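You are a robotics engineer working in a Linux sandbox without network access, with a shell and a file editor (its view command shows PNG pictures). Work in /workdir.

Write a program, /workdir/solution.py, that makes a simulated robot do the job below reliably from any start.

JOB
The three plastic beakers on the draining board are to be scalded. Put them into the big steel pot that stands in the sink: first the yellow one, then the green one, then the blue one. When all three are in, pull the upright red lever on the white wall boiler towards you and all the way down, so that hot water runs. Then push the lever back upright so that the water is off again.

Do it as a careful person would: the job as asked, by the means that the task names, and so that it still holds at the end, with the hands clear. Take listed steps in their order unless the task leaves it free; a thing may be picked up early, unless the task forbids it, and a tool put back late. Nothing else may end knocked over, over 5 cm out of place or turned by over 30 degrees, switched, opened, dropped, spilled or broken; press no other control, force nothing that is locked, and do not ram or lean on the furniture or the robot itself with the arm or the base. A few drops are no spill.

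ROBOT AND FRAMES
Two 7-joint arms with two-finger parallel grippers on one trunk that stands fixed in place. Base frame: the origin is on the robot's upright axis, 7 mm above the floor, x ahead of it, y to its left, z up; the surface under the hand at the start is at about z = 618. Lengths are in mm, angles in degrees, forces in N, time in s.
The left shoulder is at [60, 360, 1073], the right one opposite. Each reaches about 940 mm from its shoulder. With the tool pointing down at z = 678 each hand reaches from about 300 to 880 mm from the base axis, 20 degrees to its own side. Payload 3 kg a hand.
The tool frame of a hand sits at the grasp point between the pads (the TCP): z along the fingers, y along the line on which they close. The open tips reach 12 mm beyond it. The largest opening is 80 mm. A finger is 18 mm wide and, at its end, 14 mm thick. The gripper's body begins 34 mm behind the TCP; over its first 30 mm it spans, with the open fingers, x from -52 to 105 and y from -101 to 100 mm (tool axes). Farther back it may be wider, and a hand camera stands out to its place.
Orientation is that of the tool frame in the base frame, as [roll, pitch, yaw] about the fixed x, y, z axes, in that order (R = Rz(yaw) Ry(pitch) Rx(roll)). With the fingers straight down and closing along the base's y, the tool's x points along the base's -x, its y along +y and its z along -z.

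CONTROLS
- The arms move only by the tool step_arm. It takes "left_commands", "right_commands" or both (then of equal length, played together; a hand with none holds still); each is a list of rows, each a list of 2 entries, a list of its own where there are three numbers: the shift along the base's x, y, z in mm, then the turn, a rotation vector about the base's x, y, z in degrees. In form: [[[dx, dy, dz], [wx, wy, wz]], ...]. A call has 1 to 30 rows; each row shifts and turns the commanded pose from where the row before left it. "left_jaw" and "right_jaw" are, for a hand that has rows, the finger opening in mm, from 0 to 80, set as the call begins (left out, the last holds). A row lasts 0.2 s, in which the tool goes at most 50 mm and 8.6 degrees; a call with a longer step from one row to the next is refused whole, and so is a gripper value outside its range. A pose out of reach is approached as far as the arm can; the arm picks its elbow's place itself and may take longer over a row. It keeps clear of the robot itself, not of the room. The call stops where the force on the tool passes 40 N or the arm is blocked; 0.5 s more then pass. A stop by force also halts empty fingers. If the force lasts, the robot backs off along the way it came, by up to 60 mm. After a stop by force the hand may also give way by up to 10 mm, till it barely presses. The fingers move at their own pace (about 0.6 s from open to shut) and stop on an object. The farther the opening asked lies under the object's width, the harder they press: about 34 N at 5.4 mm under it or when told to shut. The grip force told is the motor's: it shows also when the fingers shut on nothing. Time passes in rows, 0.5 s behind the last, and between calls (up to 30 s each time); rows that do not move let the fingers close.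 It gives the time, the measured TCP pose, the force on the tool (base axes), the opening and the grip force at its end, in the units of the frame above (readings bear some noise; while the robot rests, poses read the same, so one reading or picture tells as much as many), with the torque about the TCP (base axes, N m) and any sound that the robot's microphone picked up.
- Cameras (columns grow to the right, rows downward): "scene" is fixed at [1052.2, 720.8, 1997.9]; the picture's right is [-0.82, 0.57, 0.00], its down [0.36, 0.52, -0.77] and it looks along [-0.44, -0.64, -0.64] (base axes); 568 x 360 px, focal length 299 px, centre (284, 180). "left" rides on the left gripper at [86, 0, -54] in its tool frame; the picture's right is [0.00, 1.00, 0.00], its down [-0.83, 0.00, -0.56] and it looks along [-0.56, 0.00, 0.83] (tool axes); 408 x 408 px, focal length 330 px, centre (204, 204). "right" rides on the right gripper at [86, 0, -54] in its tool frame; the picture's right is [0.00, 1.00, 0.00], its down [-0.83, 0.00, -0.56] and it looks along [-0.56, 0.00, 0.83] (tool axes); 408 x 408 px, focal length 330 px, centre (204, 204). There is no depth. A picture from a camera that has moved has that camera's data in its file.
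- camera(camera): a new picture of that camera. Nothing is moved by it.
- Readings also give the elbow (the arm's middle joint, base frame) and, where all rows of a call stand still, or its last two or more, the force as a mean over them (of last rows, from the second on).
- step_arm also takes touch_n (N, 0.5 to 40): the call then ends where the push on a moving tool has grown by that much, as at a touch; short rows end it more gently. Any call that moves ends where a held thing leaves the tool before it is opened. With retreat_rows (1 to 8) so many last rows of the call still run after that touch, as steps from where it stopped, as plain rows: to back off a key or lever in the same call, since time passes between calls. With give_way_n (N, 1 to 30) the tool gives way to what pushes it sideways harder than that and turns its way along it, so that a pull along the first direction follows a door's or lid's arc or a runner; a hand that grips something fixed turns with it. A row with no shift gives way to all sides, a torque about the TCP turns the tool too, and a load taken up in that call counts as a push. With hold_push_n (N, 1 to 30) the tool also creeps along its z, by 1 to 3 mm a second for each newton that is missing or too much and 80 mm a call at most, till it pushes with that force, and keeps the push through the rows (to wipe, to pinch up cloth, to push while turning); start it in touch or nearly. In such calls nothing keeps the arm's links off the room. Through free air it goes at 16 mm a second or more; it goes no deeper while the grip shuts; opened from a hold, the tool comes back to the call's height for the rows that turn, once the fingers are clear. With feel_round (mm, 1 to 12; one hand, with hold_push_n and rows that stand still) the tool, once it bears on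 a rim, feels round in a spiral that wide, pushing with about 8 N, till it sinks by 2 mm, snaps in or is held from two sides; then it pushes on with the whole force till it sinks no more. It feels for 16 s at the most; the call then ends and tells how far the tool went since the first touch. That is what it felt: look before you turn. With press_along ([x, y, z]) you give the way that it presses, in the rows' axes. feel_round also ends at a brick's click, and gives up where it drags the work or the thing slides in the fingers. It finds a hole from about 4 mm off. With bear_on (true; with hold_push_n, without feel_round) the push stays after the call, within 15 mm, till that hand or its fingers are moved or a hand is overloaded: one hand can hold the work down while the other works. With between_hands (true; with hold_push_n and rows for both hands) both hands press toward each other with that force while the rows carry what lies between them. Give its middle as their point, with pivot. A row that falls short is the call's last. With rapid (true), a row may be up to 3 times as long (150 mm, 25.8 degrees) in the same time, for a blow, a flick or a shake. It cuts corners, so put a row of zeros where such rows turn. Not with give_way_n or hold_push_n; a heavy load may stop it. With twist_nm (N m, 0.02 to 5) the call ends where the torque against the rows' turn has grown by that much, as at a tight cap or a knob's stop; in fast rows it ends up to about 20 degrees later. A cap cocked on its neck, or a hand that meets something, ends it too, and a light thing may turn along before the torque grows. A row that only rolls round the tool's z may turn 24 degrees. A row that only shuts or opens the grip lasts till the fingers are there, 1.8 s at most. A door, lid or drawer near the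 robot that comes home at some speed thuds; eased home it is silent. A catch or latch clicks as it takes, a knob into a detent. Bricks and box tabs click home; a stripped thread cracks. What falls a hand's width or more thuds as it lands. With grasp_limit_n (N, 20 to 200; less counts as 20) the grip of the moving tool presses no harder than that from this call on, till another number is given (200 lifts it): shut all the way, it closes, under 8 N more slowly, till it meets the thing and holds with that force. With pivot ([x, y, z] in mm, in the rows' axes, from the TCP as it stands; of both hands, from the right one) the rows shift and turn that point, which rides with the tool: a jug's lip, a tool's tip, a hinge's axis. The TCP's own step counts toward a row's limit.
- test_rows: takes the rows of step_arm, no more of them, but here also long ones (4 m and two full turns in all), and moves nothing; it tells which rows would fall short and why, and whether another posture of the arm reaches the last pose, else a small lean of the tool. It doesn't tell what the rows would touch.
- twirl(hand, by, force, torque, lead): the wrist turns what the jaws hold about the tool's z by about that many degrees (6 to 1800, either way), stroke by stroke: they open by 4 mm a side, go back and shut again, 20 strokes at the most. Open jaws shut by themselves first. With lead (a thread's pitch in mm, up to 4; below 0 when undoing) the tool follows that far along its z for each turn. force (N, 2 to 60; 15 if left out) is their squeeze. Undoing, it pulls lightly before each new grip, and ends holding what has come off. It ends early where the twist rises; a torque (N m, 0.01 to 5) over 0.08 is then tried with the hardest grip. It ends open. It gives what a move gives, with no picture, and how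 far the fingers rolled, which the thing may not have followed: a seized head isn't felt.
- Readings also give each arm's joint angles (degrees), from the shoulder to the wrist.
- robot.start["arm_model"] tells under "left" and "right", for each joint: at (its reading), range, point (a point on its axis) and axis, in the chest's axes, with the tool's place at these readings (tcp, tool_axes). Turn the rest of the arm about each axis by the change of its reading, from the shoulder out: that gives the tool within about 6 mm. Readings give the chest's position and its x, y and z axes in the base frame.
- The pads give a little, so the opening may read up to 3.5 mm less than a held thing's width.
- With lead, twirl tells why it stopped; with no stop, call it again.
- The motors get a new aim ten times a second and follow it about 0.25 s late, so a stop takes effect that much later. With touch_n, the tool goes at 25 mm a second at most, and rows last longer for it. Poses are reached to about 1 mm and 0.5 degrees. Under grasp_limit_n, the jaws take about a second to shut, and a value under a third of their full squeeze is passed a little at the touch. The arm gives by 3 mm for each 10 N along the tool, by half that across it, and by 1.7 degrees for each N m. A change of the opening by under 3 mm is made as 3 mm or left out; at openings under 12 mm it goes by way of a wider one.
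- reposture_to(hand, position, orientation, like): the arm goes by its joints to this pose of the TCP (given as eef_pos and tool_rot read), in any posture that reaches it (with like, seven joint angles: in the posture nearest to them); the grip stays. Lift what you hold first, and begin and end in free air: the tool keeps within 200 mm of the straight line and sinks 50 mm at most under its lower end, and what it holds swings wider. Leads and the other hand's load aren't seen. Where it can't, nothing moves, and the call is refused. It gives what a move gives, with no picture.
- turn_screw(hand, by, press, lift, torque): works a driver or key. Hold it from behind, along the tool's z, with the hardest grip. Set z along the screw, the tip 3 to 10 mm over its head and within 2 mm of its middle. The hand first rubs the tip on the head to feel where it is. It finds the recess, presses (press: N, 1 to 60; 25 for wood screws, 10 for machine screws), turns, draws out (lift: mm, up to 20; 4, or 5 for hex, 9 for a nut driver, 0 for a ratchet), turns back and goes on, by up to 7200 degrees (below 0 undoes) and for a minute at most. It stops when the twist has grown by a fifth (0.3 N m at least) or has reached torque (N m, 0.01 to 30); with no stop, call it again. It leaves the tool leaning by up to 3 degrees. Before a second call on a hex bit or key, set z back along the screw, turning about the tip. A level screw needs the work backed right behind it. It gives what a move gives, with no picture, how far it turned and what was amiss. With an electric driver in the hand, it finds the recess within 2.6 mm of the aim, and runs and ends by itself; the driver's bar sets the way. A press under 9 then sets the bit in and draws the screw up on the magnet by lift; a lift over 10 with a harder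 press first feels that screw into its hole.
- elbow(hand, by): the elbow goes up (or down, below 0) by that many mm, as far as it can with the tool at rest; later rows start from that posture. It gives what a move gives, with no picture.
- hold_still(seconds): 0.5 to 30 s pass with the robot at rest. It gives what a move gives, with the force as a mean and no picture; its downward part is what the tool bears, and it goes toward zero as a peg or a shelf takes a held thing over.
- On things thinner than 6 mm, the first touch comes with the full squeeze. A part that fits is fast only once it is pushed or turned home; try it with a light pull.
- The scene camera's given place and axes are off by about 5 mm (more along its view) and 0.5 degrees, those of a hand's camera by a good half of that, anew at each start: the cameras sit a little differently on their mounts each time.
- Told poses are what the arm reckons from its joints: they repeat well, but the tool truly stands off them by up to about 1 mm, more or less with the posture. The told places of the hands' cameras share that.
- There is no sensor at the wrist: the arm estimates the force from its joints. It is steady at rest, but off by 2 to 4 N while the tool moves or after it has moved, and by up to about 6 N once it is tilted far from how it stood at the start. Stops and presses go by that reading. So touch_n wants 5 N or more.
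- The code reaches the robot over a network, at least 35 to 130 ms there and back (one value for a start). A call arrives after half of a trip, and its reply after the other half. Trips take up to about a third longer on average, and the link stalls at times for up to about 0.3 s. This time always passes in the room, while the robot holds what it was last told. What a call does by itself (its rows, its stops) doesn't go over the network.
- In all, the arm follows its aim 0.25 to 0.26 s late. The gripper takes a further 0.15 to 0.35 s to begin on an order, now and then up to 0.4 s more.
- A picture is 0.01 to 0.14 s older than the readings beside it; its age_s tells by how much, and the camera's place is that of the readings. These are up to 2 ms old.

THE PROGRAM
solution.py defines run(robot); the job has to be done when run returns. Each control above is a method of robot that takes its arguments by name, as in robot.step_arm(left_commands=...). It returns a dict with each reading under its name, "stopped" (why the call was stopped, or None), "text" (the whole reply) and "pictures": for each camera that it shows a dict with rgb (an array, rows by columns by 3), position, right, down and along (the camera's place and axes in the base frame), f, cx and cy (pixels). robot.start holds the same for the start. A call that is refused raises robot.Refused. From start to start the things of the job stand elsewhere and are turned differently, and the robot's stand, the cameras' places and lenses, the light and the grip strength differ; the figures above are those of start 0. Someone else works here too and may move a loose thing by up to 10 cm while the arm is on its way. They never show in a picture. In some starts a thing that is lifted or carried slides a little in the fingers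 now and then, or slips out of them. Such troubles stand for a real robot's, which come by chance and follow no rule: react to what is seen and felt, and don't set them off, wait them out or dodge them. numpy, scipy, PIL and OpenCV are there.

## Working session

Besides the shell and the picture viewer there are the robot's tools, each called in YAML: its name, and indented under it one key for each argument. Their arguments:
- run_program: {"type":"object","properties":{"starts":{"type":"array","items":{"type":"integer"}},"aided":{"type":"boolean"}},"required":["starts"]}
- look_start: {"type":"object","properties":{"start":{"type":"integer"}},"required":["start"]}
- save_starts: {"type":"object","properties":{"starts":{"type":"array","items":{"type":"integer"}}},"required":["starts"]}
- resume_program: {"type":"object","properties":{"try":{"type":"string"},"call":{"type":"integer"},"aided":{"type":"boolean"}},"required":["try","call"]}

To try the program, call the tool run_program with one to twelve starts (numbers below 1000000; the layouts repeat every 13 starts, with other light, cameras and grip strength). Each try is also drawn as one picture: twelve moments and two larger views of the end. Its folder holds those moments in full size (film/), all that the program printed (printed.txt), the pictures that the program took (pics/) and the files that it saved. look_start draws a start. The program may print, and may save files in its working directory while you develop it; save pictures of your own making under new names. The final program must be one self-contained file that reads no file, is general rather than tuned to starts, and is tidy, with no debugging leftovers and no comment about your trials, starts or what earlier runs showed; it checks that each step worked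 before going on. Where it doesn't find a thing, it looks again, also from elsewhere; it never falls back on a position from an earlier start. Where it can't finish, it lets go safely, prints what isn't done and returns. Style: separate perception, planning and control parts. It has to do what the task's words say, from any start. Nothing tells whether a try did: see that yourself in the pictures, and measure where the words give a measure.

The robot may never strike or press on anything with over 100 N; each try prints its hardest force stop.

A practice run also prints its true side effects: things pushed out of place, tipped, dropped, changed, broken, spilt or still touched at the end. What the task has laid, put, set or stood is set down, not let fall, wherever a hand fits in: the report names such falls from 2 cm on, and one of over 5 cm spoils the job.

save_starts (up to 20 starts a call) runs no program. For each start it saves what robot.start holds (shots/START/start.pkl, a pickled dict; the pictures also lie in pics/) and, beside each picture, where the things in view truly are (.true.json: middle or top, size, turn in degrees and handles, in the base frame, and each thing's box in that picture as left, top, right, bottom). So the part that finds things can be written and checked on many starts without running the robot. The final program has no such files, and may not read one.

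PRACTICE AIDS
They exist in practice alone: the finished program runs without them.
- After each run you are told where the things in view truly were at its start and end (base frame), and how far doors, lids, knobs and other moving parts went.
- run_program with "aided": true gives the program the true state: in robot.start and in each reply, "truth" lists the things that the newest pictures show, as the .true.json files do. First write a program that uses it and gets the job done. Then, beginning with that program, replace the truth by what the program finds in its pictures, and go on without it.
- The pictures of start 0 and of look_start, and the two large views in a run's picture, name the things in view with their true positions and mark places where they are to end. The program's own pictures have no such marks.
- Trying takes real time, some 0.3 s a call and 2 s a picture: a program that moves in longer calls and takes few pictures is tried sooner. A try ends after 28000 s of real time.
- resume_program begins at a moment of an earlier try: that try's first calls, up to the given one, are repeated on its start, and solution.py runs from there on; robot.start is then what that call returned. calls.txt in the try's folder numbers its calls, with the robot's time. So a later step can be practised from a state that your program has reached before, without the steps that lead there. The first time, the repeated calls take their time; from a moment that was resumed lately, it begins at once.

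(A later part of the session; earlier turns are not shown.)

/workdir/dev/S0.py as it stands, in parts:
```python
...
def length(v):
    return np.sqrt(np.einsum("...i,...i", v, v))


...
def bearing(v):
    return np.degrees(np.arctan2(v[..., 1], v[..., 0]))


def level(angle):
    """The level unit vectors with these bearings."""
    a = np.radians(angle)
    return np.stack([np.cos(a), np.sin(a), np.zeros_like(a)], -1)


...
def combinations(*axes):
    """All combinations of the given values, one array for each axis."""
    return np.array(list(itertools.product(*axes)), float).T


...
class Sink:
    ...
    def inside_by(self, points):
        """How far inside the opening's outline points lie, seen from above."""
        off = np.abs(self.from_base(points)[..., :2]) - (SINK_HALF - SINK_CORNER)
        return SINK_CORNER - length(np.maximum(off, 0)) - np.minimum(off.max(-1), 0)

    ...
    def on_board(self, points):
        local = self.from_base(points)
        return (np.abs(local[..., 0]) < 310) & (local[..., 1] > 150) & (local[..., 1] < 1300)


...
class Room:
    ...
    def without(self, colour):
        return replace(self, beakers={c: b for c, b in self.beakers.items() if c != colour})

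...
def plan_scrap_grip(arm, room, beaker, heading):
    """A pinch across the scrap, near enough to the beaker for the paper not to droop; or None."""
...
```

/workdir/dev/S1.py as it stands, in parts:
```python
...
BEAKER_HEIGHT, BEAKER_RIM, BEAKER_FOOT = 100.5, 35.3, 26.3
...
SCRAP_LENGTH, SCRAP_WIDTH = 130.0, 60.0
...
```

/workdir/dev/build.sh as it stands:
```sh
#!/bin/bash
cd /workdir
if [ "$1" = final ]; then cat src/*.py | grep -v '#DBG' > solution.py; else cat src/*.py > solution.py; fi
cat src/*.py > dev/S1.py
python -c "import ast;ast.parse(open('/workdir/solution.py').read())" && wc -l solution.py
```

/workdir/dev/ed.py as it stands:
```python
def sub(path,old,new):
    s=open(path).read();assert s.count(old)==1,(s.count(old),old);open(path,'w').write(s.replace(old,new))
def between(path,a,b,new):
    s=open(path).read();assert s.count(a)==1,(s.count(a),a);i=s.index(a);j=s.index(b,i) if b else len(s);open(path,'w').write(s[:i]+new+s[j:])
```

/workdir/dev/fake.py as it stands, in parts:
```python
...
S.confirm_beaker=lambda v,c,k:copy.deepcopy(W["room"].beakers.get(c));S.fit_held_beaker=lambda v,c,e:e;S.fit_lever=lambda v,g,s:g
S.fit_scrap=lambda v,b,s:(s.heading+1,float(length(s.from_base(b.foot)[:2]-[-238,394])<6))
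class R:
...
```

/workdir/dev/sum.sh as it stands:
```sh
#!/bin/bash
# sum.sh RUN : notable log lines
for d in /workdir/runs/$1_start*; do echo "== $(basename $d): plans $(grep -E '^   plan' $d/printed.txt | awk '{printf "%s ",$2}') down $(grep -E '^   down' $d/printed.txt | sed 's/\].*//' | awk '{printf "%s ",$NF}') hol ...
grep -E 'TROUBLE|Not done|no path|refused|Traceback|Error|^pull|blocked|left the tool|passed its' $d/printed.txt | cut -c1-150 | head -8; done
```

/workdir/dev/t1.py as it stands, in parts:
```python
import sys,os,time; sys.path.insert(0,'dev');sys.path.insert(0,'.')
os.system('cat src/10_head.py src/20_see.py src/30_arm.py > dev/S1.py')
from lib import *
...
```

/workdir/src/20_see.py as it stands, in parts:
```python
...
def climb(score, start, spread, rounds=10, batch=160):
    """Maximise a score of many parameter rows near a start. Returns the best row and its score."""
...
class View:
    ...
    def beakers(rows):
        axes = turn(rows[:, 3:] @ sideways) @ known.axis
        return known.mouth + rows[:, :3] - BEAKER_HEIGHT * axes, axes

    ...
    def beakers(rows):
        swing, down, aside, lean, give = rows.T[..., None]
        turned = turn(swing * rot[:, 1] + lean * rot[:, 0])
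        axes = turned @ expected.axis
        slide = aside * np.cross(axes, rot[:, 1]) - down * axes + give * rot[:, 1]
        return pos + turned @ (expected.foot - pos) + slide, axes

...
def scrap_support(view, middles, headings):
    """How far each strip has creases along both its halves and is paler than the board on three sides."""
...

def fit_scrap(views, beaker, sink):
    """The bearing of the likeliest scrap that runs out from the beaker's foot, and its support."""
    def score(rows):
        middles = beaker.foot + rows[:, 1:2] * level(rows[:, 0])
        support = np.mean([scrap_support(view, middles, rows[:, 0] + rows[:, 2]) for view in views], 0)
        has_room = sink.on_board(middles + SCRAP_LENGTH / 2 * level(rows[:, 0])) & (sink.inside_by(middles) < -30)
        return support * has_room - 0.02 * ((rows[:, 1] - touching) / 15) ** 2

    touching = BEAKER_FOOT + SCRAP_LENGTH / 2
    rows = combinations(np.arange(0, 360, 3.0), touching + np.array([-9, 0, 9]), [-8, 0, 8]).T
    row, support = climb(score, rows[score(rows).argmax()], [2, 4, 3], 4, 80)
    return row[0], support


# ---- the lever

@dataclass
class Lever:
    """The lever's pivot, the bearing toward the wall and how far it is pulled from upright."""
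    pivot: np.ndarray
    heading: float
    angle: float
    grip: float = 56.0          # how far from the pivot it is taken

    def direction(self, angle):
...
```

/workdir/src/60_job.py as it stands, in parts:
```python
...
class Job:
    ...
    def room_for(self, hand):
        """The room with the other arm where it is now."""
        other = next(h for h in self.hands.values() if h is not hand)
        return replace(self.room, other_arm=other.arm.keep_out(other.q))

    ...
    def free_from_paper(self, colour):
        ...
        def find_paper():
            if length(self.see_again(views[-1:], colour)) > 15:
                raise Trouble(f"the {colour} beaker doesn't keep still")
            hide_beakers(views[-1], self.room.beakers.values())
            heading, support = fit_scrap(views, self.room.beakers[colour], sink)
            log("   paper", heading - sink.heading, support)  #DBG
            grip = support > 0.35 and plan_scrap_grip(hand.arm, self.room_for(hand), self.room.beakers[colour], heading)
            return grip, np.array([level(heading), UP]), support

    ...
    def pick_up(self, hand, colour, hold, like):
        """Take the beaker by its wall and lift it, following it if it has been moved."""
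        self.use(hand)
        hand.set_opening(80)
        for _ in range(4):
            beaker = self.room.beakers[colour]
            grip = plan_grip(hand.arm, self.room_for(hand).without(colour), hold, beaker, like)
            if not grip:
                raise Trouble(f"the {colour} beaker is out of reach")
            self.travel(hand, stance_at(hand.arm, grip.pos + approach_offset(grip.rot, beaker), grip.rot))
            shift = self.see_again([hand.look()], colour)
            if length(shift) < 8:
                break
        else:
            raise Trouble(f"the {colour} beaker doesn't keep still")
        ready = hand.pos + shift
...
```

```bash
cd /workdir && grep -v '^$' runs/039_start10/printed.txt | grep -v elbow | sed -n 4,40p | cut -c1-200; grep -v '^$' runs/039_start14/printed.txt | grep -v elbow | grep -A14 'found green' | cut -c1-200; dev/build.sh
```

```text
found yellow [ 638.7 -153.2  938. ] True
plan 0.7 [  18.   -42.1 -171.    -1.3   -1.1   -8.4   -1.    -9.2]
   again [ 640.  -153.3  938. ] shift [ 1.4 -0.1  0. ]
   paper 9.99 0.32
INJECT yswing-20
   again [ 639.5 -152.1  938. ] shift [-0.5  1.2  0. ]
   lifted right 3.3 [ 2.   1.5 -1.8] [ 27.5  31.8  -3.4  77.1 -19.2  92.  -53.3]
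   held fit [-19.3   7.7   2.1   1.9   0.5] 0.79
   hold [-31.   -3.1  -1.4] [18.1  1.7  6.3] 3.1
   hover pot [ 853.  -332.9  627.3]
   plan 2.5 [  17.9  -38.2 -161.3   -1.5    2.1   -8.1   -1.    -8.7] gap [6.4] [   1.2   68.     0.6   72.8    1.6   12.4 -199.2]
   down [ 4.9 -0.8  3. ] [ 1.1 -1.7 -1. ] 3.1
   stop: stopped in row 2 (right hand): the arm was blocked (forearm on somethi [ 865.8 -339.6  729.6] [-0.7 -1.  -1.9] 15.1
   pot [ 852.3 -333.3  627.5]
   in pot {'yellow': (array([ 20.6, -37.8,  -0.2]), True)}
found green [609.1 -30.1 938. ] True
plan 0.6 [ 40.9  44.5  92.6   0.4  -2.9 -16.    1.   11.8]
   again [609.4 -29.8 938. ] shift [0.2 0.2 0. ]
   paper 1.32 0.74
   again [610.9 -27.4 938. ] shift [1.6 2.4 0. ]
   paper -0.49 0.72
   unhooked True 2.2
   again [613.2 -28.  938. ] shift [ 2.2 -0.6  0. ]
   again [610.6 -30.  938. ] shift [-2.5 -2.   0. ]
   lifted right 4.2 [-0.9 -0.5 -2.1] [  27.3   13.2   -0.6  107.1   14.3   61.2 -120.4]
INJECT drop at [ 637.2  -96.  1031.7]
TROUBLE the arm was stopped on its way
   pot [ 852.  -333.3  627.7]
   in pot {'yellow': (array([ 20. , -38.3,  -0.4]), True)}
   pot [ 853.7 -333.   627.3]
   in pot {'yellow': (array([ 19. , -39.6,  -0. ]), True)}
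   pot [ 851.6 -331.9  627.7]
   in pot {'yellow': (array([ 20.3, -39.2,  -0.4]), True)}
   pot [ 852.3 -333.1  627.8]
   in pot {'yellow': (array([ 20.1, -38.6,  -0.5]), True)}
   pot [ 853.2 -332.8  627.4]
   in pot {'yellow': (array([ 19.4, -39.6,  -0.1]), True)}
found green [ 549.9 -243.2  954. ] True
plan 0.2 [-24.8 -33.2 143.5  -0.2   0.1  -2.7  -1.   -0.7]
   again [ 550.  -243.8  954. ] shift [ 0.1 -0.6  0. ]
   paper 361.16 0.71
   again [ 551.  -243.1  954. ] shift [1.  0.7 0. ]
   paper 360.0 0.68
   unhooked True 2.2
   again [ 552.9 -244.3  954. ] shift [ 1.8 -1.1  0. ]
   again [ 553.1 -241.7  954. ] shift [0.2 2.6 0. ]
   lifted right 2.9 [-0.2 -0.1  0. ] [  22.7   -3.9   -4.4  126.5   -5.5   58.  -158.9]
INJECT drop at [ 544.6 -271.2 1047.7]
TROUBLE the arm was stopped on its way
   pot [ 502.2 -629.7  643. ]
   in pot {'yellow': (array([ 60.4, -23.6,   0.2]), True)}
   pot [ 503.1 -629.5  642.5]
1884 solution.py
```

run_program:
  starts: [1300,27041,53002,118433,240764,399911,500000,612345,777777,901234]

```text
start 1300: the program ran to its end; ended at 297 s after 143 calls; force stops 0; side effects: none; picture: runs/040_start1300/film.png
truly, at the start (base frame, mm): beaker middle [587.0, 421.0, 949.0], turned 44.0 degrees; stock pot top [872.0, 414.0, 638.0], turned 44.0 degrees; beaker middle [486.0, 496.0, 949.0], turned 44.0 degrees; beaker middle [193.0, 809.0, 949.0], turned -28.0 degrees; boiler tap middle [802.0, 458.0, 1491.0], turned to 0.0 degrees (shut 0.0, open 60.0); pot sink mixer spout middle [958.0, 572.0, 1274.0], turned to -18.0 degrees (shut -80.0, open 80.0); paper scrap middle [550.0, 561.0, 912.0], its own corners [[614.0, 594.0, 914.0], [576.0, 621.0, 918.0], [496.0, 523.0, 910.0], [531.0, 519.0, 899.0]],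 48% lying open
truly, at the end (base frame, mm): beaker middle [908.0, 456.0, 689.0], turned 29.0 degrees; beaker middle [880.0, 372.0, 690.0], turned 56.0 degrees; beaker middle [821.0, 449.0, 686.0], turned 152.0 degrees; boiler tap middle [802.0, 458.0, 1491.0], turned to 0.0 degrees (shut 0.0, open 60.0); paper scrap middle [550.0, 581.0, 908.0], its own corners [[616.0, 558.0, 899.0], [560.0, 646.0, 923.0], [481.0, 574.0, 920.0], [516.0, 551.0, 899.0]], 39% lying open; torn paper towel middle [374.0, 687.0, 906.0], its own corners [[407.0, 501.0, 907.0], [559.0, 645.0, 901.0], [341.0, 870.0, 927.0], [188.0, 729.0, 901.0]], 100% lying open
truly, parts that move: boiler tap turns from 0 (shut) to 60 (open) degrees: 0 at the start, 0 to 60 on the way, 0 at the end; pot sink mixer spout turns from -80 (shut) to 80 (open) degrees: -18 at the start, -18 to -18 on the way, -18 at the end; pot sink hot tap turns from 0 (shut) to 120 (open) degrees: 0 at the start, 0 to 0 on the way, 0 at the end; pot sink cold tap turns from 0 (shut) to 120 (open) degrees: 0 at the start, 0 to 0 on the way, 0 at the end; boiler power key slides from 0 (shut) to 2 (open) mm: -0 at the start, -0 to -0 on the way, -0 at the end; boiler stop valve turns from 0 (shut) to 90 (open) degrees: 90 at the start, 90 to 90 on the way, 90 at the end

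start 27041: the program ran to its end; ended at 372 s after 176 calls; force stops 0; side effects: none; picture: runs/040_start27041/film.png
truly, at the start (base frame, mm): beaker middle [596.0, -5.0, 949.0], turned 4.0 degrees; stock pot top [809.0, -195.0, 639.0], turned 4.0 degrees; beaker middle [568.0, 118.0, 950.0], turned 4.0 degrees; beaker middle [623.0, 555.0, 949.0], turned -179.0 degrees; boiler tap middle [784.0, -116.0, 1491.0], turned to 0.0 degrees (shut 0.0, open 60.0); wiper paper roll middle [807.0, 465.0, 1002.0], turned 4.0 degrees; torn paper towel middle [605.0, 336.0, 906.0], its own corners [[510.0, 173.0, 907.0], [720.0, 185.0, 901.0], [699.0, 497.0, 927.0], [491.0, 488.0, 902.0]], 100% lying open
truly, at the end (base frame, mm): beaker middle [748.0, -202.0, 688.0], turned -14.0 degrees; stock pot top [809.0, -195.0, 639.0], turned 4.0 degrees; beaker middle [831.0, -236.0, 690.0], turned -17.0 degrees; beaker middle [842.0, -147.0, 687.0], turned 98.0 degrees; boiler tap middle [784.0, -116.0, 1491.0], turned to 0.0 degrees (shut 0.0, open 60.0)
truly, parts that move: boiler tap turns from 0 (shut) to 60 (open) degrees: 0 at the start, 0 to 60 on the way, 0 at the end; pot sink hot tap turns from 0 (shut) to 120 (open) degrees: 0 at the start, 0 to 0 on the way, 0 at the end; pot sink mixer spout turns from -80 (shut) to 80 (open) degrees: -18 at the start, -18 to -18 on the way, -18 at the end; pot sink cold tap turns from 0 (shut) to 120 (open) degrees: 0 at the start, 0 to 0 on the way, 0 at the end; carton flap turns from 0 (shut) to 170 (open) degrees: 4 at the start, 4 to 4 on the way, 4 at the end; carton flap turns from 0 (shut) to 170 (open) degrees: 4 at the start, 4 to 4 on the way, 4 at the end; carton flap turns from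 0 (shut) to 170 (open) degrees: 12 at the start, 12 to 12 on the way, 12 at the end; carton flap turns from 0 (shut) to 170 (open) degrees: 16 at the start, 16 to 16 on the way, 16 at the end

start 53002: the program ran to its end; ended at 346 s after 172 calls; force stops 0; side effects: none; picture: runs/040_start53002/film.png
truly, at the start (base frame, mm): beaker middle [596.0, -5.0, 951.0], turned 4.0 degrees; stock pot top [809.0, -195.0, 640.0], turned 4.0 degrees; beaker middle [568.0, 118.0, 951.0], turned 4.0 degrees; beaker middle [623.0, 555.0, 951.0], turned -179.0 degrees; boiler tap middle [784.0, -116.0, 1493.0], turned to 0.0 degrees (shut 0.0, open 60.0); wiper paper roll middle [807.0, 465.0, 1003.0], turned 4.0 degrees; torn paper towel middle [605.0, 336.0, 908.0], its own corners [[510.0, 173.0, 909.0], [720.0, 185.0, 902.0], [699.0, 497.0, 929.0], [491.0, 488.0, 903.0]], 100% lying open
truly, at the end (base frame, mm): beaker middle [767.0, -232.0, 691.0], turned 37.0 degrees; stock pot top [809.0, -195.0, 640.0], turned 4.0 degrees; beaker middle [791.0, -143.0, 688.0], turned -35.0 degrees; beaker middle [862.0, -186.0, 691.0], turned 106.0 degrees; boiler tap middle [784.0, -116.0, 1493.0], turned to 0.1 degrees (shut 0.0, open 60.0)
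truly, parts that move: boiler tap turns from 0 (shut) to 60 (open) degrees: 0 at the start, 0 to 60 on the way, 0.1 at the end; pot sink hot tap turns from 0 (shut) to 120 (open) degrees: 0 at the start, 0 to 0 on the way, 0 at the end; pot sink cold tap turns from 0 (shut) to 120 (open) degrees: 0 at the start, 0 to 0 on the way, 0 at the end; carton flap turns from 0 (shut) to 170 (open) degrees: 4 at the start, 4 to 4 on the way, 4 at the end; carton flap turns from 0 (shut) to 170 (open) degrees: 4 at the start, 4 to 4 on the way, 4 at the end; carton flap turns from 0 (shut) to 170 (open) degrees: 12 at the start, 12 to 12 on the way, 12 at the end; boiler power key slides from 0 (shut) to 2 (open) mm: -0 at the start, -0 to -0 on the way, -0 at the end; pot sink mixer spout turns from -80 (shut) to 80 (open) degrees: -18 at the start, -18 to -18 on the way, -18 at the end

start 118433: the program ran to its end; ended at 368 s after 177 calls; force stops 0; side effects: none; picture: runs/040_start118433/film.png
truly, at the start (base frame, mm): beaker middle [569.0, 88.0, 936.0], turned -4.0 degrees; stock pot top [752.0, -130.0, 625.0], turned -4.0 degrees; beaker middle [558.0, 214.0, 936.0], turned -4.0 degrees; beaker middle [662.0, 651.0, 936.0], turned 20.0 degrees; boiler tap middle [739.0, -48.0, 1477.0], turned to 0.0 degrees (shut 0.0, open 60.0); boiler power key middle [815.0, -117.0, 1447.0], slid to -0.0 (shut 0.0, open 2.0); torn paper towel middle [626.0, 424.0, 893.0], its own corners [[509.0, 276.0, 893.0], [718.0, 258.0, 887.0], [742.0, 570.0, 914.0], [534.0, 591.0, 888.0]], 100% lying open; paper scrap middle [649.0, 209.0, 898.0], its own corners [[716.0, 183.0, 900.0], [711.0, 229.0, 904.0], [585.0, 224.0, 897.0], [605.0, 195.0, 886.0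]], 48% lying open; wiper paper roll middle [845.0, 523.0, 988.0], turned -4.0 degrees; pot sink mixer spout middle [928.0, -89.0, 1260.0], turned to -18.0 degrees (shut -80.0, open 80.0)
truly, at the end (base frame, mm): beaker middle [793.0, -171.0, 677.0], turned -85.0 degrees; stock pot top [752.0, -130.0, 625.0], turned -4.0 degrees; beaker middle [706.0, -140.0, 675.0], turned 66.0 degrees; beaker middle [788.0, -77.0, 673.0], turned -78.0 degrees; boiler tap middle [739.0, -48.0, 1477.0], turned to 0.0 degrees (shut 0.0, open 60.0)
truly, parts that move: boiler tap turns from 0 (shut) to 60 (open) degrees: 0 at the start, 0 to 60 on the way, 0 at the end; boiler power key slides from 0 (shut) to 2 (open) mm: -0 at the start, -0 to -0 on the way, -0 at the end; pot sink mixer spout turns from -80 (shut) to 80 (open) degrees: -18 at the start, -18 to -18 on the way, -18 at the end; pot sink cold tap turns from 0 (shut) to 120 (open) degrees: 0 at the start, 0 to 0 on the way, 0 at the end; carton flap turns from 0 (shut) to 170 (open) degrees: 16 at the start, 16 to 16 on the way, 16 at the end; carton flap turns from 0 (shut) to 170 (open) degrees: 6 at the start, 6 to 6 on the way, 6 at the end; carton flap turns from 0 (shut) to 170 (open) degrees: 10 at the start, 10 to 10 on the way, 10 at the end; carton flap turns from 0 (shut) to 170 (open) degrees: 16 at the start, 16 to 28 on the way, 28 at the end

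start 240764: the program ran to its end; ended at 326 s after 165 calls; force stops 0; side effects: none; picture: runs/040_start240764/film.png
truly, at the start (base frame, mm): beaker middle [583.0, -128.0, 947.0], turned -2.0 degrees; stock pot top [776.0, -337.0, 636.0], turned -2.0 degrees; beaker middle [566.0, -3.0, 947.0], turned -2.0 degrees; beaker middle [662.0, 415.0, 947.0], turned -171.0 degrees; boiler tap middle [759.0, -256.0, 1488.0], turned to 0.0 degrees (shut 0.0, open 60.0); pot sink mixer spout middle [949.0, -289.0, 1271.0], turned to -18.0 degrees (shut -80.0, open 80.0); wiper paper roll middle [838.0, 320.0, 999.0], turned -2.0 degrees; torn paper towel middle [625.0, 211.0, 904.0], its own corners [[515.0, 57.0, 904.0], [724.0, 49.0, 898.0], [733.0, 362.0, 925.0], [525.0, 373.0, 899.0]], 100% lying open; pot sink cold tap middle [979.0, -395.0, 1137.0], turned to 0.0 degrees (shut 0.0, open 120.0)
truly, at the end (base frame, mm): beaker middle [764.0, -394.0, 688.0], turned -115.0 degrees; stock pot top [776.0, -337.0, 636.0], turned -2.0 degrees; beaker middle [822.0, -324.0, 686.0], turned -34.0 degrees; beaker middle [723.0, -311.0, 685.0], turned 121.0 degrees; boiler tap middle [759.0, -256.0, 1488.0], turned to 0.0 degrees (shut 0.0, open 60.0)
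truly, parts that move: boiler tap turns from 0 (shut) to 60 (open) degrees: 0 at the start, 0 to 60 on the way, 0 at the end; pot sink mixer spout turns from -80 (shut) to 80 (open) degrees: -18 at the start, -18 to -18 on the way, -18 at the end; pot sink cold tap turns from 0 (shut) to 120 (open) degrees: 0 at the start, 0 to 0 on the way, 0 at the end; pot sink hot tap turns from 0 (shut) to 120 (open) degrees: 0 at the start, 0 to 0 on the way, 0 at the end; carton flap turns from 0 (shut) to 170 (open) degrees: 4 at the start, 4 to 10 on the way, 4 at the end; carton flap turns from 0 (shut) to 170 (open) degrees: 4 at the start, 4 to 4 on the way, 4 at the end; carton flap turns from 0 (shut) to 170 (open) degrees: 16 at the start, 16 to 16 on the way, 16 at the end; carton flap turns from 0 (shut) to 170 (open) degrees: 6 at the start, 6 to 6 on the way, 6 at the end

start 399911: the program ran to its end; ended at 332 s after 164 calls; force stops 0; side effects: none; picture: runs/040_start399911/film.png
truly, at the start (base frame, mm): beaker middle [620.0, -210.0, 948.0], turned -3.0 degrees; stock pot top [808.0, -425.0, 637.0], turned -3.0 degrees; beaker middle [608.0, -84.0, 948.0], turned -4.0 degrees; beaker middle [712.0, 333.0, 948.0], turned 169.0 degrees; boiler tap middle [793.0, -343.0, 1490.0], turned to 0.0 degrees (shut 0.0, open 60.0)
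truly, at the end (base frame, mm): beaker middle [836.0, -459.0, 689.0], turned -14.0 degrees; beaker middle [753.0, -431.0, 687.0], turned -27.0 degrees; beaker middle [808.0, -361.0, 685.0], turned 95.0 degrees; boiler tap middle [793.0, -343.0, 1490.0], turned to 0.0 degrees (shut 0.0, open 60.0)
truly, parts that move: boiler tap turns from 0 (shut) to 60 (open) degrees: 0 at the start, 0 to 60 on the way, 0 at the end; pot sink hot tap turns from 0 (shut) to 120 (open) degrees: 0 at the start, 0 to 0 on the way, 0 at the end; pot sink cold tap turns from 0 (shut) to 120 (open) degrees: 0 at the start, 0 to 0 on the way, 0 at the end; carton flap turns from 0 (shut) to 170 (open) degrees: 4 at the start, 4 to 28 on the way, 4 at the end; carton flap turns from 0 (shut) to 170 (open) degrees: 4 at the start, 4 to 4 on the way, 4 at the end; boiler stop valve turns from 0 (shut) to 90 (open) degrees: 90 at the start, 90 to 90 on the way, 90 at the end; carton flap turns from 0 (shut) to 170 (open) degrees: 12 at the start, 12 to 12 on the way, 12 at the end; carton flap turns from 0 (shut) to 170 (open) degrees: 16 at the start, 16 to 16 on the way, 16 at the end

start 500000: the program ran to its end; ended at 340 s after 164 calls; force stops 0; side effects: none; picture: runs/040_start500000/film.png
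truly, at the start (base frame, mm): beaker middle [595.0, -170.0, 939.0], turned -1.0 degrees; stock pot top [791.0, -377.0, 628.0], turned -1.0 degrees; beaker middle [578.0, -45.0, 939.0], turned -1.0 degrees; beaker middle [649.0, 396.0, 939.0], turned 16.0 degrees; boiler tap middle [773.0, -296.0, 1481.0], turned to 0.0 degrees (shut 0.0, open 60.0); boiler power key middle [853.0, -361.0, 1451.0], slid to -0.0 (shut 0.0, open 2.0); pot sink mixer spout middle [964.0, -326.0, 1264.0], turned to -18.0 degrees (shut -80.0, open 80.0); wiper paper roll middle [846.0, 281.0, 991.0], turned -1.0 degrees
truly, at the end (base frame, mm): beaker middle [753.0, -411.0, 679.0], turned 44.0 degrees; stock pot top [791.0, -377.0, 628.0], turned -1.0 degrees; beaker middle [839.0, -386.0, 679.0], turned -34.0 degrees; beaker middle [796.0, -312.0, 676.0], turned -75.0 degrees; boiler tap middle [773.0, -296.0, 1481.0], turned to 0.0 degrees (shut 0.0, open 60.0)
truly, parts that move: boiler tap turns from 0 (shut) to 60 (open) degrees: 0 at the start, 0 to 60 on the way, 0 at the end; boiler power key slides from 0 (shut) to 2 (open) mm: -0 at the start, -0 to -0 on the way, -0 at the end; pot sink mixer spout turns from -80 (shut) to 80 (open) degrees: -18 at the start, -18 to -18 on the way, -18 at the end; pot sink hot tap turns from 0 (shut) to 120 (open) degrees: 0 at the start, 0 to 0 on the way, 0 at the end; pot sink cold tap turns from 0 (shut) to 120 (open) degrees: 0 at the start, 0 to 0 on the way, 0 at the end; carton flap turns from 0 (shut) to 170 (open) degrees: 4 at the start, 4 to 28 on the way, 4 at the end; carton flap turns from 0 (shut) to 170 (open) degrees: 4 at the start, 4 to 4 on the way, 4 at the end; carton flap turns from 0 (shut) to 170 (open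) degrees: 12 at the start, 12 to 12 on the way, 12 at the end

start 612345: the program ran to its end; ended at 387 s after 184 calls; force stops 0; side effects: none; picture: runs/040_start612345/film.png
truly, at the start (base frame, mm): beaker middle [571.0, 71.0, 944.0], turned 0.0 degrees; stock pot top [770.0, -132.0, 633.0], turned 0.0 degrees; beaker middle [550.0, 196.0, 944.0], turned 0.0 degrees; beaker middle [645.0, 621.0, 944.0], turned -2.0 degrees; boiler tap middle [751.0, -52.0, 1486.0], turned to 0.0 degrees (shut 0.0, open 60.0); torn paper towel middle [602.0, 411.0, 901.0], its own corners [[497.0, 254.0, 902.0], [707.0, 252.0, 895.0], [706.0, 565.0, 922.0], [498.0, 570.0, 896.0]], 100% lying open; wiper paper roll middle [812.0, 526.0, 996.0], turned 0.0 degrees; paper scrap middle [641.0, 198.0, 906.0], its own corners [[710.0, 178.0, 909.0], [702.0, 223.0, 913.0], [576.0, 208.0, 905.0], [599.0, 181.0, 894.0]], 48% lying open
truly, at the end (base frame, mm): beaker middle [720.0, -144.0, 683.0], turned 9.0 degrees; beaker middle [800.0, -175.0, 685.0], turned -36.0 degrees; beaker middle [808.0, -85.0, 682.0], turned -100.0 degrees; boiler tap middle [751.0, -52.0, 1486.0], turned to 0.0 degrees (shut 0.0, open 60.0)
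truly, parts that move: boiler tap turns from 0 (shut) to 60 (open) degrees: 0 at the start, 0 to 60 on the way, 0 at the end; pot sink mixer spout turns from -80 (shut) to 80 (open) degrees: -18 at the start, -18 to -18 on the way, -18 at the end; pot sink hot tap turns from 0 (shut) to 120 (open) degrees: 0 at the start, 0 to 0 on the way, 0 at the end; pot sink cold tap turns from 0 (shut) to 120 (open) degrees: 0 at the start, 0 to 0 on the way, 0 at the end; carton flap turns from 0 (shut) to 170 (open) degrees: 4 at the start, 4 to 4 on the way, 4 at the end; boiler stop valve turns from 0 (shut) to 90 (open) degrees: 90 at the start, 90 to 90 on the way, 90 at the end; carton flap turns from 0 (shut) to 170 (open) degrees: 4 at the start, 4 to 4 on the way, 4 at the end; carton flap turns from 0 (shut) to 170 (open) degrees: 12 at the start, 12 to 12 on the way, 12 at the end

start 777777: the program ran to its end; ended at 317 s after 148 calls; force stops 0; side effects: none; picture: runs/040_start777777/film.png
truly, at the start (base frame, mm): beaker middle [587.0, 421.0, 951.0], turned 44.0 degrees; stock pot top [872.0, 414.0, 641.0], turned 44.0 degrees; beaker middle [486.0, 496.0, 951.0], turned 44.0 degrees; beaker middle [193.0, 809.0, 951.0], turned -28.0 degrees; boiler tap middle [802.0, 458.0, 1493.0], turned to 0.0 degrees (shut 0.0, open 60.0); pot sink mixer spout middle [958.0, 572.0, 1276.0], turned to -18.0 degrees (shut -80.0, open 80.0); paper scrap middle [550.0, 561.0, 914.0], its own corners [[614.0, 594.0, 916.0], [576.0, 621.0, 920.0], [496.0, 523.0, 912.0], [531.0, 519.0, 901.0]], 48% lying open
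truly, at the end (base frame, mm): beaker middle [924.0, 385.0, 693.0], turned 135.0 degrees; beaker middle [834.0, 372.0, 690.0], turned -91.0 degrees; boiler tap middle [802.0, 458.0, 1493.0], turned to 0.0 degrees (shut 0.0, open 60.0); paper scrap middle [566.0, 566.0, 911.0], its own corners [[632.0, 565.0, 919.0], [576.0, 626.0, 924.0], [506.0, 546.0, 918.0], [539.0, 535.0, 901.0]], 31% lying open; torn paper towel middle [374.0, 687.0, 908.0], its own corners [[407.0, 501.0, 909.0], [559.0, 645.0, 903.0], [341.0, 870.0, 929.0], [188.0, 729.0, 903.0]], 100% lying open
truly, parts that move: boiler tap turns from 0 (shut) to 60 (open) degrees: 0 at the start, 0 to 60 on the way, 0 at the end; pot sink mixer spout turns from -80 (shut) to 80 (open) degrees: -18 at the start, -18 to -18 on the way, -18 at the end; pot sink hot tap turns from 0 (shut) to 120 (open) degrees: 0 at the start, 0 to 0 on the way, 0 at the end; carton flap turns from 0 (shut) to 170 (open) degrees: 4 at the start, 4 to 4 on the way, 4 at the end; pot sink cold tap turns from 0 (shut) to 120 (open) degrees: 0 at the start, 0 to 0 on the way, 0 at the end; carton flap turns from 0 (shut) to 170 (open) degrees: 12 at the start, 12 to 12 on the way, 12 at the end; carton flap turns from 0 (shut) to 170 (open) degrees: 16 at the start, 16 to 16 on the way, 16 at the end; carton flap turns from 0 (shut) to 170 (open) degrees: 6 at the start, 6 to 6 on the way, 6 at the end

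start 901234: the program ran to its end; ended at 362 s after 168 calls; force stops 0; side effects: none; picture: runs/040_start901234/film.png
truly, at the start (base frame, mm): beaker middle [611.0, -118.0, 942.0], turned -3.0 degrees; stock pot top [798.0, -333.0, 632.0], turned -3.0 degrees; beaker middle [598.0, 8.0, 943.0], turned -4.0 degrees; beaker middle [673.0, 438.0, 942.0], turned 79.0 degrees; boiler tap middle [783.0, -251.0, 1484.0], turned to 0.0 degrees (shut 0.0, open 60.0); pot sink mixer spout middle [973.0, -289.0, 1267.0], turned to -18.0 degrees (shut -80.0, open 80.0); wiper paper roll middle [879.0, 322.0, 995.0], turned -3.0 degrees; torn paper towel middle [663.0, 219.0, 899.0], its own corners [[548.0, 69.0, 900.0], [757.0, 54.0, 894.0], [776.0, 367.0, 921.0], [568.0, 384.0, 895.0]], 100% lying open
truly, at the end (base frame, mm): beaker middle [834.0, -369.0, 683.0], turned -66.0 degrees; beaker middle [812.0, -282.0, 680.0], turned -45.0 degrees; beaker middle [747.0, -359.0, 683.0], turned 27.0 degrees; boiler tap middle [783.0, -251.0, 1484.0], turned to 0.0 degrees (shut 0.0, open 60.0)
truly, parts that move: boiler tap turns from 0 (shut) to 60 (open) degrees: 0 at the start, 0 to 60 on the way, 0 at the end; pot sink mixer spout turns from -80 (shut) to 80 (open) degrees: -18 at the start, -18 to -18 on the way, -18 at the end; pot sink hot tap turns from 0 (shut) to 120 (open) degrees: 0 at the start, 0 to 0 on the way, 0 at the end; pot sink cold tap turns from 0 (shut) to 120 (open) degrees: 0 at the start, 0 to 0 on the way, 0 at the end; boiler power key slides from 0 (shut) to 2 (open) mm: -0 at the start, -0 to -0 on the way, -0 at the end; boiler stop valve turns from 0 (shut) to 90 (open) degrees: 90 at the start,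 90 to 90 on the way, 90 at the end
```

```bash
cd /workdir && dev/sum.sh 040 | cut -c1-190
```

```text
== 040_start118433: plans 0.5 0.2 0.2  down 2.3 1.3 -0.9 -0.2  hold -3. -0.5 1.1 -0.5  paper 0.55 0.85 0.82 0.12  shifts 42 
== 040_start1300: plans 0.9 0.6 0.5  down 1.1 -1.1 -1.8  hold -0.9 2.2 -0.2  paper 0.08 0.86 0.83 0.14  shifts 32 
== 040_start240764: plans 0.4 0.2 0.1  down 7. 0.8 -0.2 -0.9  hold -5.3 1.8 0.3 1.5  paper 0.34 0.76 0.76 0.29  shifts 
== 040_start27041: plans 0.5 0.3 0.1  down -3. 0.2 -2.6 -1.8  hold 2.9 2. 2.4 1.7  paper 0.36 0.18 0.86 0.84 0.18  shifts 73 
== 040_start399911: plans 0.5 0.4 0.2  down -0.4 -1.7 -1. -2.  hold 1.6 2.8 0.9 0.6  paper 0.04 0.8 0.78 0.22  shifts 
== 040_start500000: plans 0.4 0.4 0.2  down -1.4 -0.7 -0.8 -3.1  hold 2.1 2.3 1.2 2.9  paper 0.39 0.81 0.8 0.24  shifts 
== 040_start53002: plans 0.6 0.3 0.1  down 2. 1.1 0.9 1.1  hold -1.8 -2.2 0. -0.3  paper 0.41 0.84 0.76 0.21  shifts 
== 040_start612345: plans 0.4 0.4 0.1  down 0.1 2. 0. -0.2  hold 1.2 0.4 -0.1 0.  paper 0.59 0.9 0.87 0.19  shifts 
== 040_start777777: plans 1.0 0.5 0.4  down 2.6 -2.5 0.7  hold -0.6 2.3 -0.8  paper 0.09 0.87 0.83 0.07  shifts 
== 040_start901234: plans 0.5 0.3 0.2  down 3.9 -0.6 1.9 0.1  hold -1.3 1.4 -0.7 0.8  paper 0.33 0.87 0.8 0.18  shifts 
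```

```bash
cd /workdir && for s in 118433 1300 27041 612345; do echo == $s; grep -E 'found|again|paper|unhook|relay|lifted' runs/040_start$s/printed.txt | cut -c1-110; done; grep 'in pot' runs/040_start777777/printed.txt | tail -1
```

```text
== 118433
found yellow [566.6  88.3 934.9] True
   again [567.7  85.2 934.9] shift [ 1.1 -3.2  0. ]
   paper 54.98 0.55
   again [603.6 107.3 934.9] shift [35.9 22.2  0. ]
   again [604.1 107.2 934.9] shift [ 0.4 -0.1  0. ]
   lifted right 3.3 [ 0.3 -0.4 -1.3] [ 37.9  23.1   5.4  96.5  -1.3  48.7 -26.7]
found green [555.9 214.2 934.9] True
   again [557.2 211.5 934.9] shift [ 1.4 -2.6  0. ]
   paper 359.39 0.85
   again [560.2 212.7 934.9] shift [3.  1.2 0. ]
   paper 359.27 0.82
   unhooked True 2.2
   again [564.  213.  934.9] shift [3.8 0.3 0. ]
   again [558.9 212.  934.9] shift [-5.1 -1.   0. ]
   lifted right 5.6 [-0.8 -0.3 -2. ] [ 43.5  47.1   2.4  55.    7.8  75.  -47.1]
found blue [660.6 648.  934.9] True
   again [662.1 647.3 934.9] shift [ 1.5 -0.7  0. ]
   paper 34.91 0.12
relay left Beaker(foot=array([ -0. , -24.3,  91.7]), axis=array([ 0. , -0.1, -1. ])) [-235.  331.    0.]
   again [658.8 649.7 934.9] shift [-3.3  2.4  0. ]
   lifted left 3.6 [ 0.  -1.2  0.1] [-23.3  23.8  -7.6  92.1   8.3  65.4 -14. ]
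   again [567.8 145.2 934.9] shift [ 1.3 -2.2  0. ]
   lifted right 5.5 [-2.9 -0.5 -0.4] [ 40.7  22.6   3.2  95.9  10.2  55.1 -81.5]
== 1300
found yellow [585.2 421.  948.3] True
   again [588.8 418.4 948.3] shift [ 3.6 -2.5  0. ]
   paper 127.14 0.08
   again [555.9 417.2 948.3] shift [-32.8  -1.2   0. ]
   again [555.  418.1 948.3] shift [-0.9  0.8  0. ]
   lifted left 5.6 [-0.6 -0.4 -1.6] [ -6.8 -14.    3.9 143.1  -0.7  36.4 -12.8]
found green [483.8 496.  948.3] True
   again [487.2 494.3 948.3] shift [ 3.3 -1.7  0. ]
   paper -0.99 0.86
   again [487.4 497.1 948.3] shift [0.2 2.8 0. ]
   paper -1.68 0.83
   unhooked True 2.0
   again [491.  501.  948.3] shift [3.6 3.9 0. ]
   again [489.9 500.7 948.3] shift [-1.1 -0.3  0. ]
   lifted left 4.8 [ 0.8 -1.1 -1.6] [ -20.3  -17.5   -2.8  143.     3.7   50.4 -175.2]
found blue [193.  806.9 948.3] True
   again [194.6 807.  948.3] shift [1.7 0.1 0. ]
   paper -29.22 0.14
   again [191.4 809.8 948.3] shift [-3.3  2.8  0. ]
   lifted left 3.6 [ 0.5 -1.4 -2.6] [-54.6  -4.8 -21.1 127.4   2.9  60.8 -77.1]
== 27041
found yellow [596.4  -7.2 951.6] True
   again [598.1  -7.1 951.6] shift [1.7 0.1 0. ]
   paper 7.3 0.36
   again [599.9  -3.1 951.6] shift [1.8 4.  0. ]
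   paper 4.89 0.18
   again [667.7  25.1 951.6] shift [67.8 28.2  0. ]
   again [669.3  28.  951.6] shift [1.5 2.9 0. ]
   lifted right 5.5 [ 1.   0.1 -1.2] [  33.2   47.9    1.8   48.6   -0.6   90.5 -135.2]
found green [565.9 119.1 951.6] True
   again [568.4 116.6 951.6] shift [ 2.4 -2.5  0. ]
   paper 0.81 0.86
   again [570.9 118.4 951.6] shift [2.5 1.8 0. ]
   paper -0.36 0.84
   unhooked True 2.2
   again [577.5 118.9 951.6] shift [6.6 0.5 0. ]
   again [571.9 119.4 951.6] shift [-5.6  0.5  0. ]
   lifted right 3.0 [-0.5 -0.2 -0.3] [ 47.   30.6   0.6  80.  -12.4  65.8  52.1]
found blue [621.4 554.5 951.6] True
   again [624.2 554.2 951.6] shift [ 2.8 -0.3  0. ]
   paper 219.77 0.18
relay left Beaker(foot=array([ -0. , -24.3,  91.7]), axis=array([ 0. , -0.1, -1. ])) [-235.  331.    0.]
   again [620.7 556.1 951.6] shift [-3.4  1.9  0. ]
   lifted left 5.2 [-0.1  2.4 -1.2] [-18.1  10.8  -5.8 108.3   6.6  62.3 -16.9]
   again [583.9  48.6 951.6] shift [ 1.8 -3.2  0. ]
   lifted right 4.1 [ 0.6  0.  -2.3] [ 33.6  12.9   2.5 107.3  12.2  54.6 -90.9]
== 612345
found yellow [569.8  72.1 944.1] True
   again [570.2  70.  944.1] shift [ 0.4 -2.2  0. ]
   paper 54.24 0.59
   again [571.8  70.8 944.1] shift [1.6 0.8 0. ]
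   lifted right 4.0 [ 0.5  0.1 -4.6] [  38.3   33.2    0.7   74.7    6.    77.8 -102.6]
found green [549.  196.4 944.1] True
   again [549.9 195.2 944.1] shift [ 0.9 -1.2  0. ]
   paper -1.33 0.9
   again [550.1 195.7 944.1] shift [0.2 0.5 0. ]
   paper -2.07 0.87
   unhooked True 2.2
   again [552.4 195.8 944.1] shift [2.3 0.1 0. ]
   again [548.9 196.1 944.1] shift [-3.6  0.4  0. ]
   lifted right 5.6 [ 0.1 -1.1 -2.8] [ 52.3  36.    0.9  73.2 -11.9  63.9  37.7]
found blue [644.5 620.6 944.1] True
   again [645.3 620.4 944.1] shift [ 0.8 -0.2  0. ]
   paper 208.7 0.19
relay left Beaker(foot=array([ -0. , -24.3,  91.7]), axis=array([ 0. , -0.1, -1. ])) [-235.  331.    0.]
   again [643.3 622.3 944.1] shift [-2.  2.  0.]
   lifted left 5.3 [ 0.6  1.  -0.5] [-21.5  19.6  -7.5  96.7   7.4  65.5 -22.2]
   again [548.5 124.1 944.1] shift [-0.8 -3.7  0. ]
   lifted right 4.3 [ 1.5  0.2 -1.9] [ 40.4  17.    3.3 102.8  10.8  53.8 -82.1]
   in pot {'yellow': (array([ 57.2, -30.3,  -1.1]), True), 'green': (array([-2.5, 42.8, -1.1]), True), 'blue': (array([-32.5, -44.1,  -1.1]), True)}
```

View /workdir/runs/040_start777777/film.png

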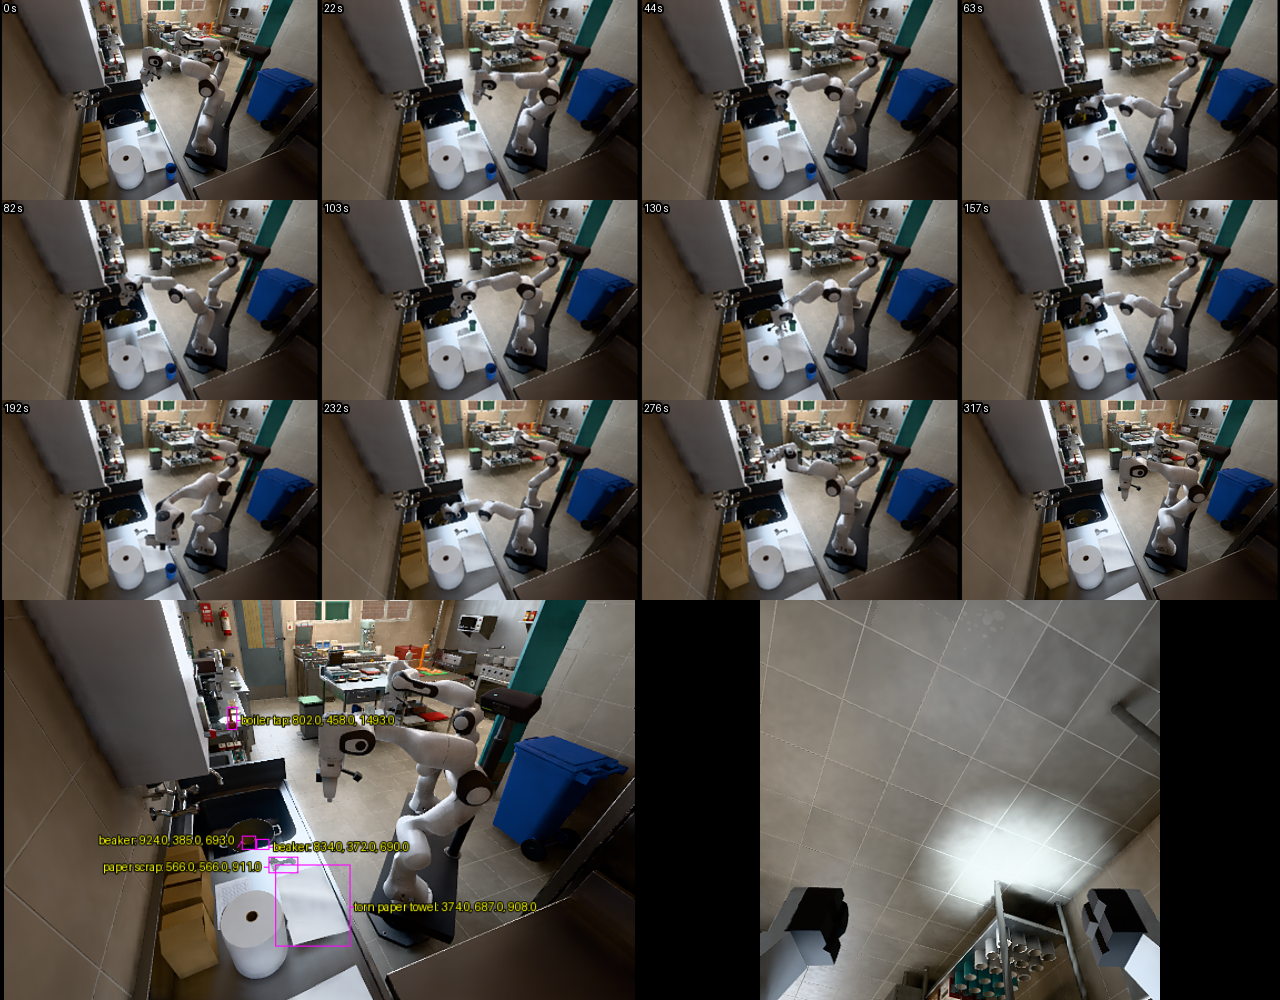

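```bash
cd /workdir && python - <<'E'
import sys;sys.path.insert(0,'dev')
from ed import *
between('src/20_see.py','def fit_scrap(','# ---- the lever','''def fit_scrap(views, beaker, sink):
    """The middle of the likeliest scrap that runs out from the beaker's foot, and its support."""
    def score(rows):
        middles = beaker.foot + rows[:, 1:2] * level(rows[:, 0])
        support = np.mean([scrap_support(view, middles, rows[:, 0] + rows[:, 2]) for view in views], 0)
        has_room = sink.on_board(middles + SCRAP_LENGTH / 2 * level(rows[:, 0])) & (sink.inside_by(middles) < -30)
        return support * has_room - 0.02 * ((rows[:, 1] - touching) / 15) ** 2

    touching = BEAKER_FOOT + SCRAP_LENGTH / 2
    rows = combinations(np.arange(0, 360, 3.0), touching + np.array([-9, 0, 9]), [-8, 0, 8]).T
    row, support = climb(score, rows[score(rows).argmax()], [2, 4, 3], 4, 80)
    return beaker.foot + row[1] * level(row[0]), support


def find_scrap(views, beaker, neighbours, sink):
    """The bearing of a scrap from the beaker, and its support: none if it suits a neighbour better."""
    middle, support = fit_scrap(views, beaker, sink)
    rivals = [fit_scrap(views, other, sink) for other in neighbours if length(other.foot - middle) < 2 * SCRAP_LENGTH]
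    if any(better > support and length(place - middle) < 0.6 * SCRAP_LENGTH for place, better in rivals):
        support = 0
    return bearing(middle - beaker.foot), support


''')
sub('src/60_job.py','''            heading, support = fit_scrap(views, self.room.beakers[colour], sink)
''','''            beaker = self.room.beakers[colour]
            heading, support = find_scrap(views, beaker, self.room.without(colour).beakers.values(), sink)
''')
sub('src/60_job.py','plan_scrap_grip(hand.arm, self.room_for(hand), self.room.beakers[colour], heading)','plan_scrap_grip(hand.arm, self.room_for(hand), beaker, heading)')
sub('dev/fake.py','S.fit_scrap=lambda v,b,s:','S.find_scrap=lambda v,b,n,s:')
E
dev/build.sh; cd dev; python fake.py 3; python -c "
import random;random.seed(5)
print([next(x for x in iter(lambda:random.randrange(200,10**6),0) if x%13==k) for k in range(1,13)])"
```

```text
1894 solution.py
3 410s cpu 19 ['0.5', '0.3', '0.2'] []
[988430, 399453, 602020, 261642, 766901, 961057, 803121, 913934, 208750, 214926, 378935, 268826]
```

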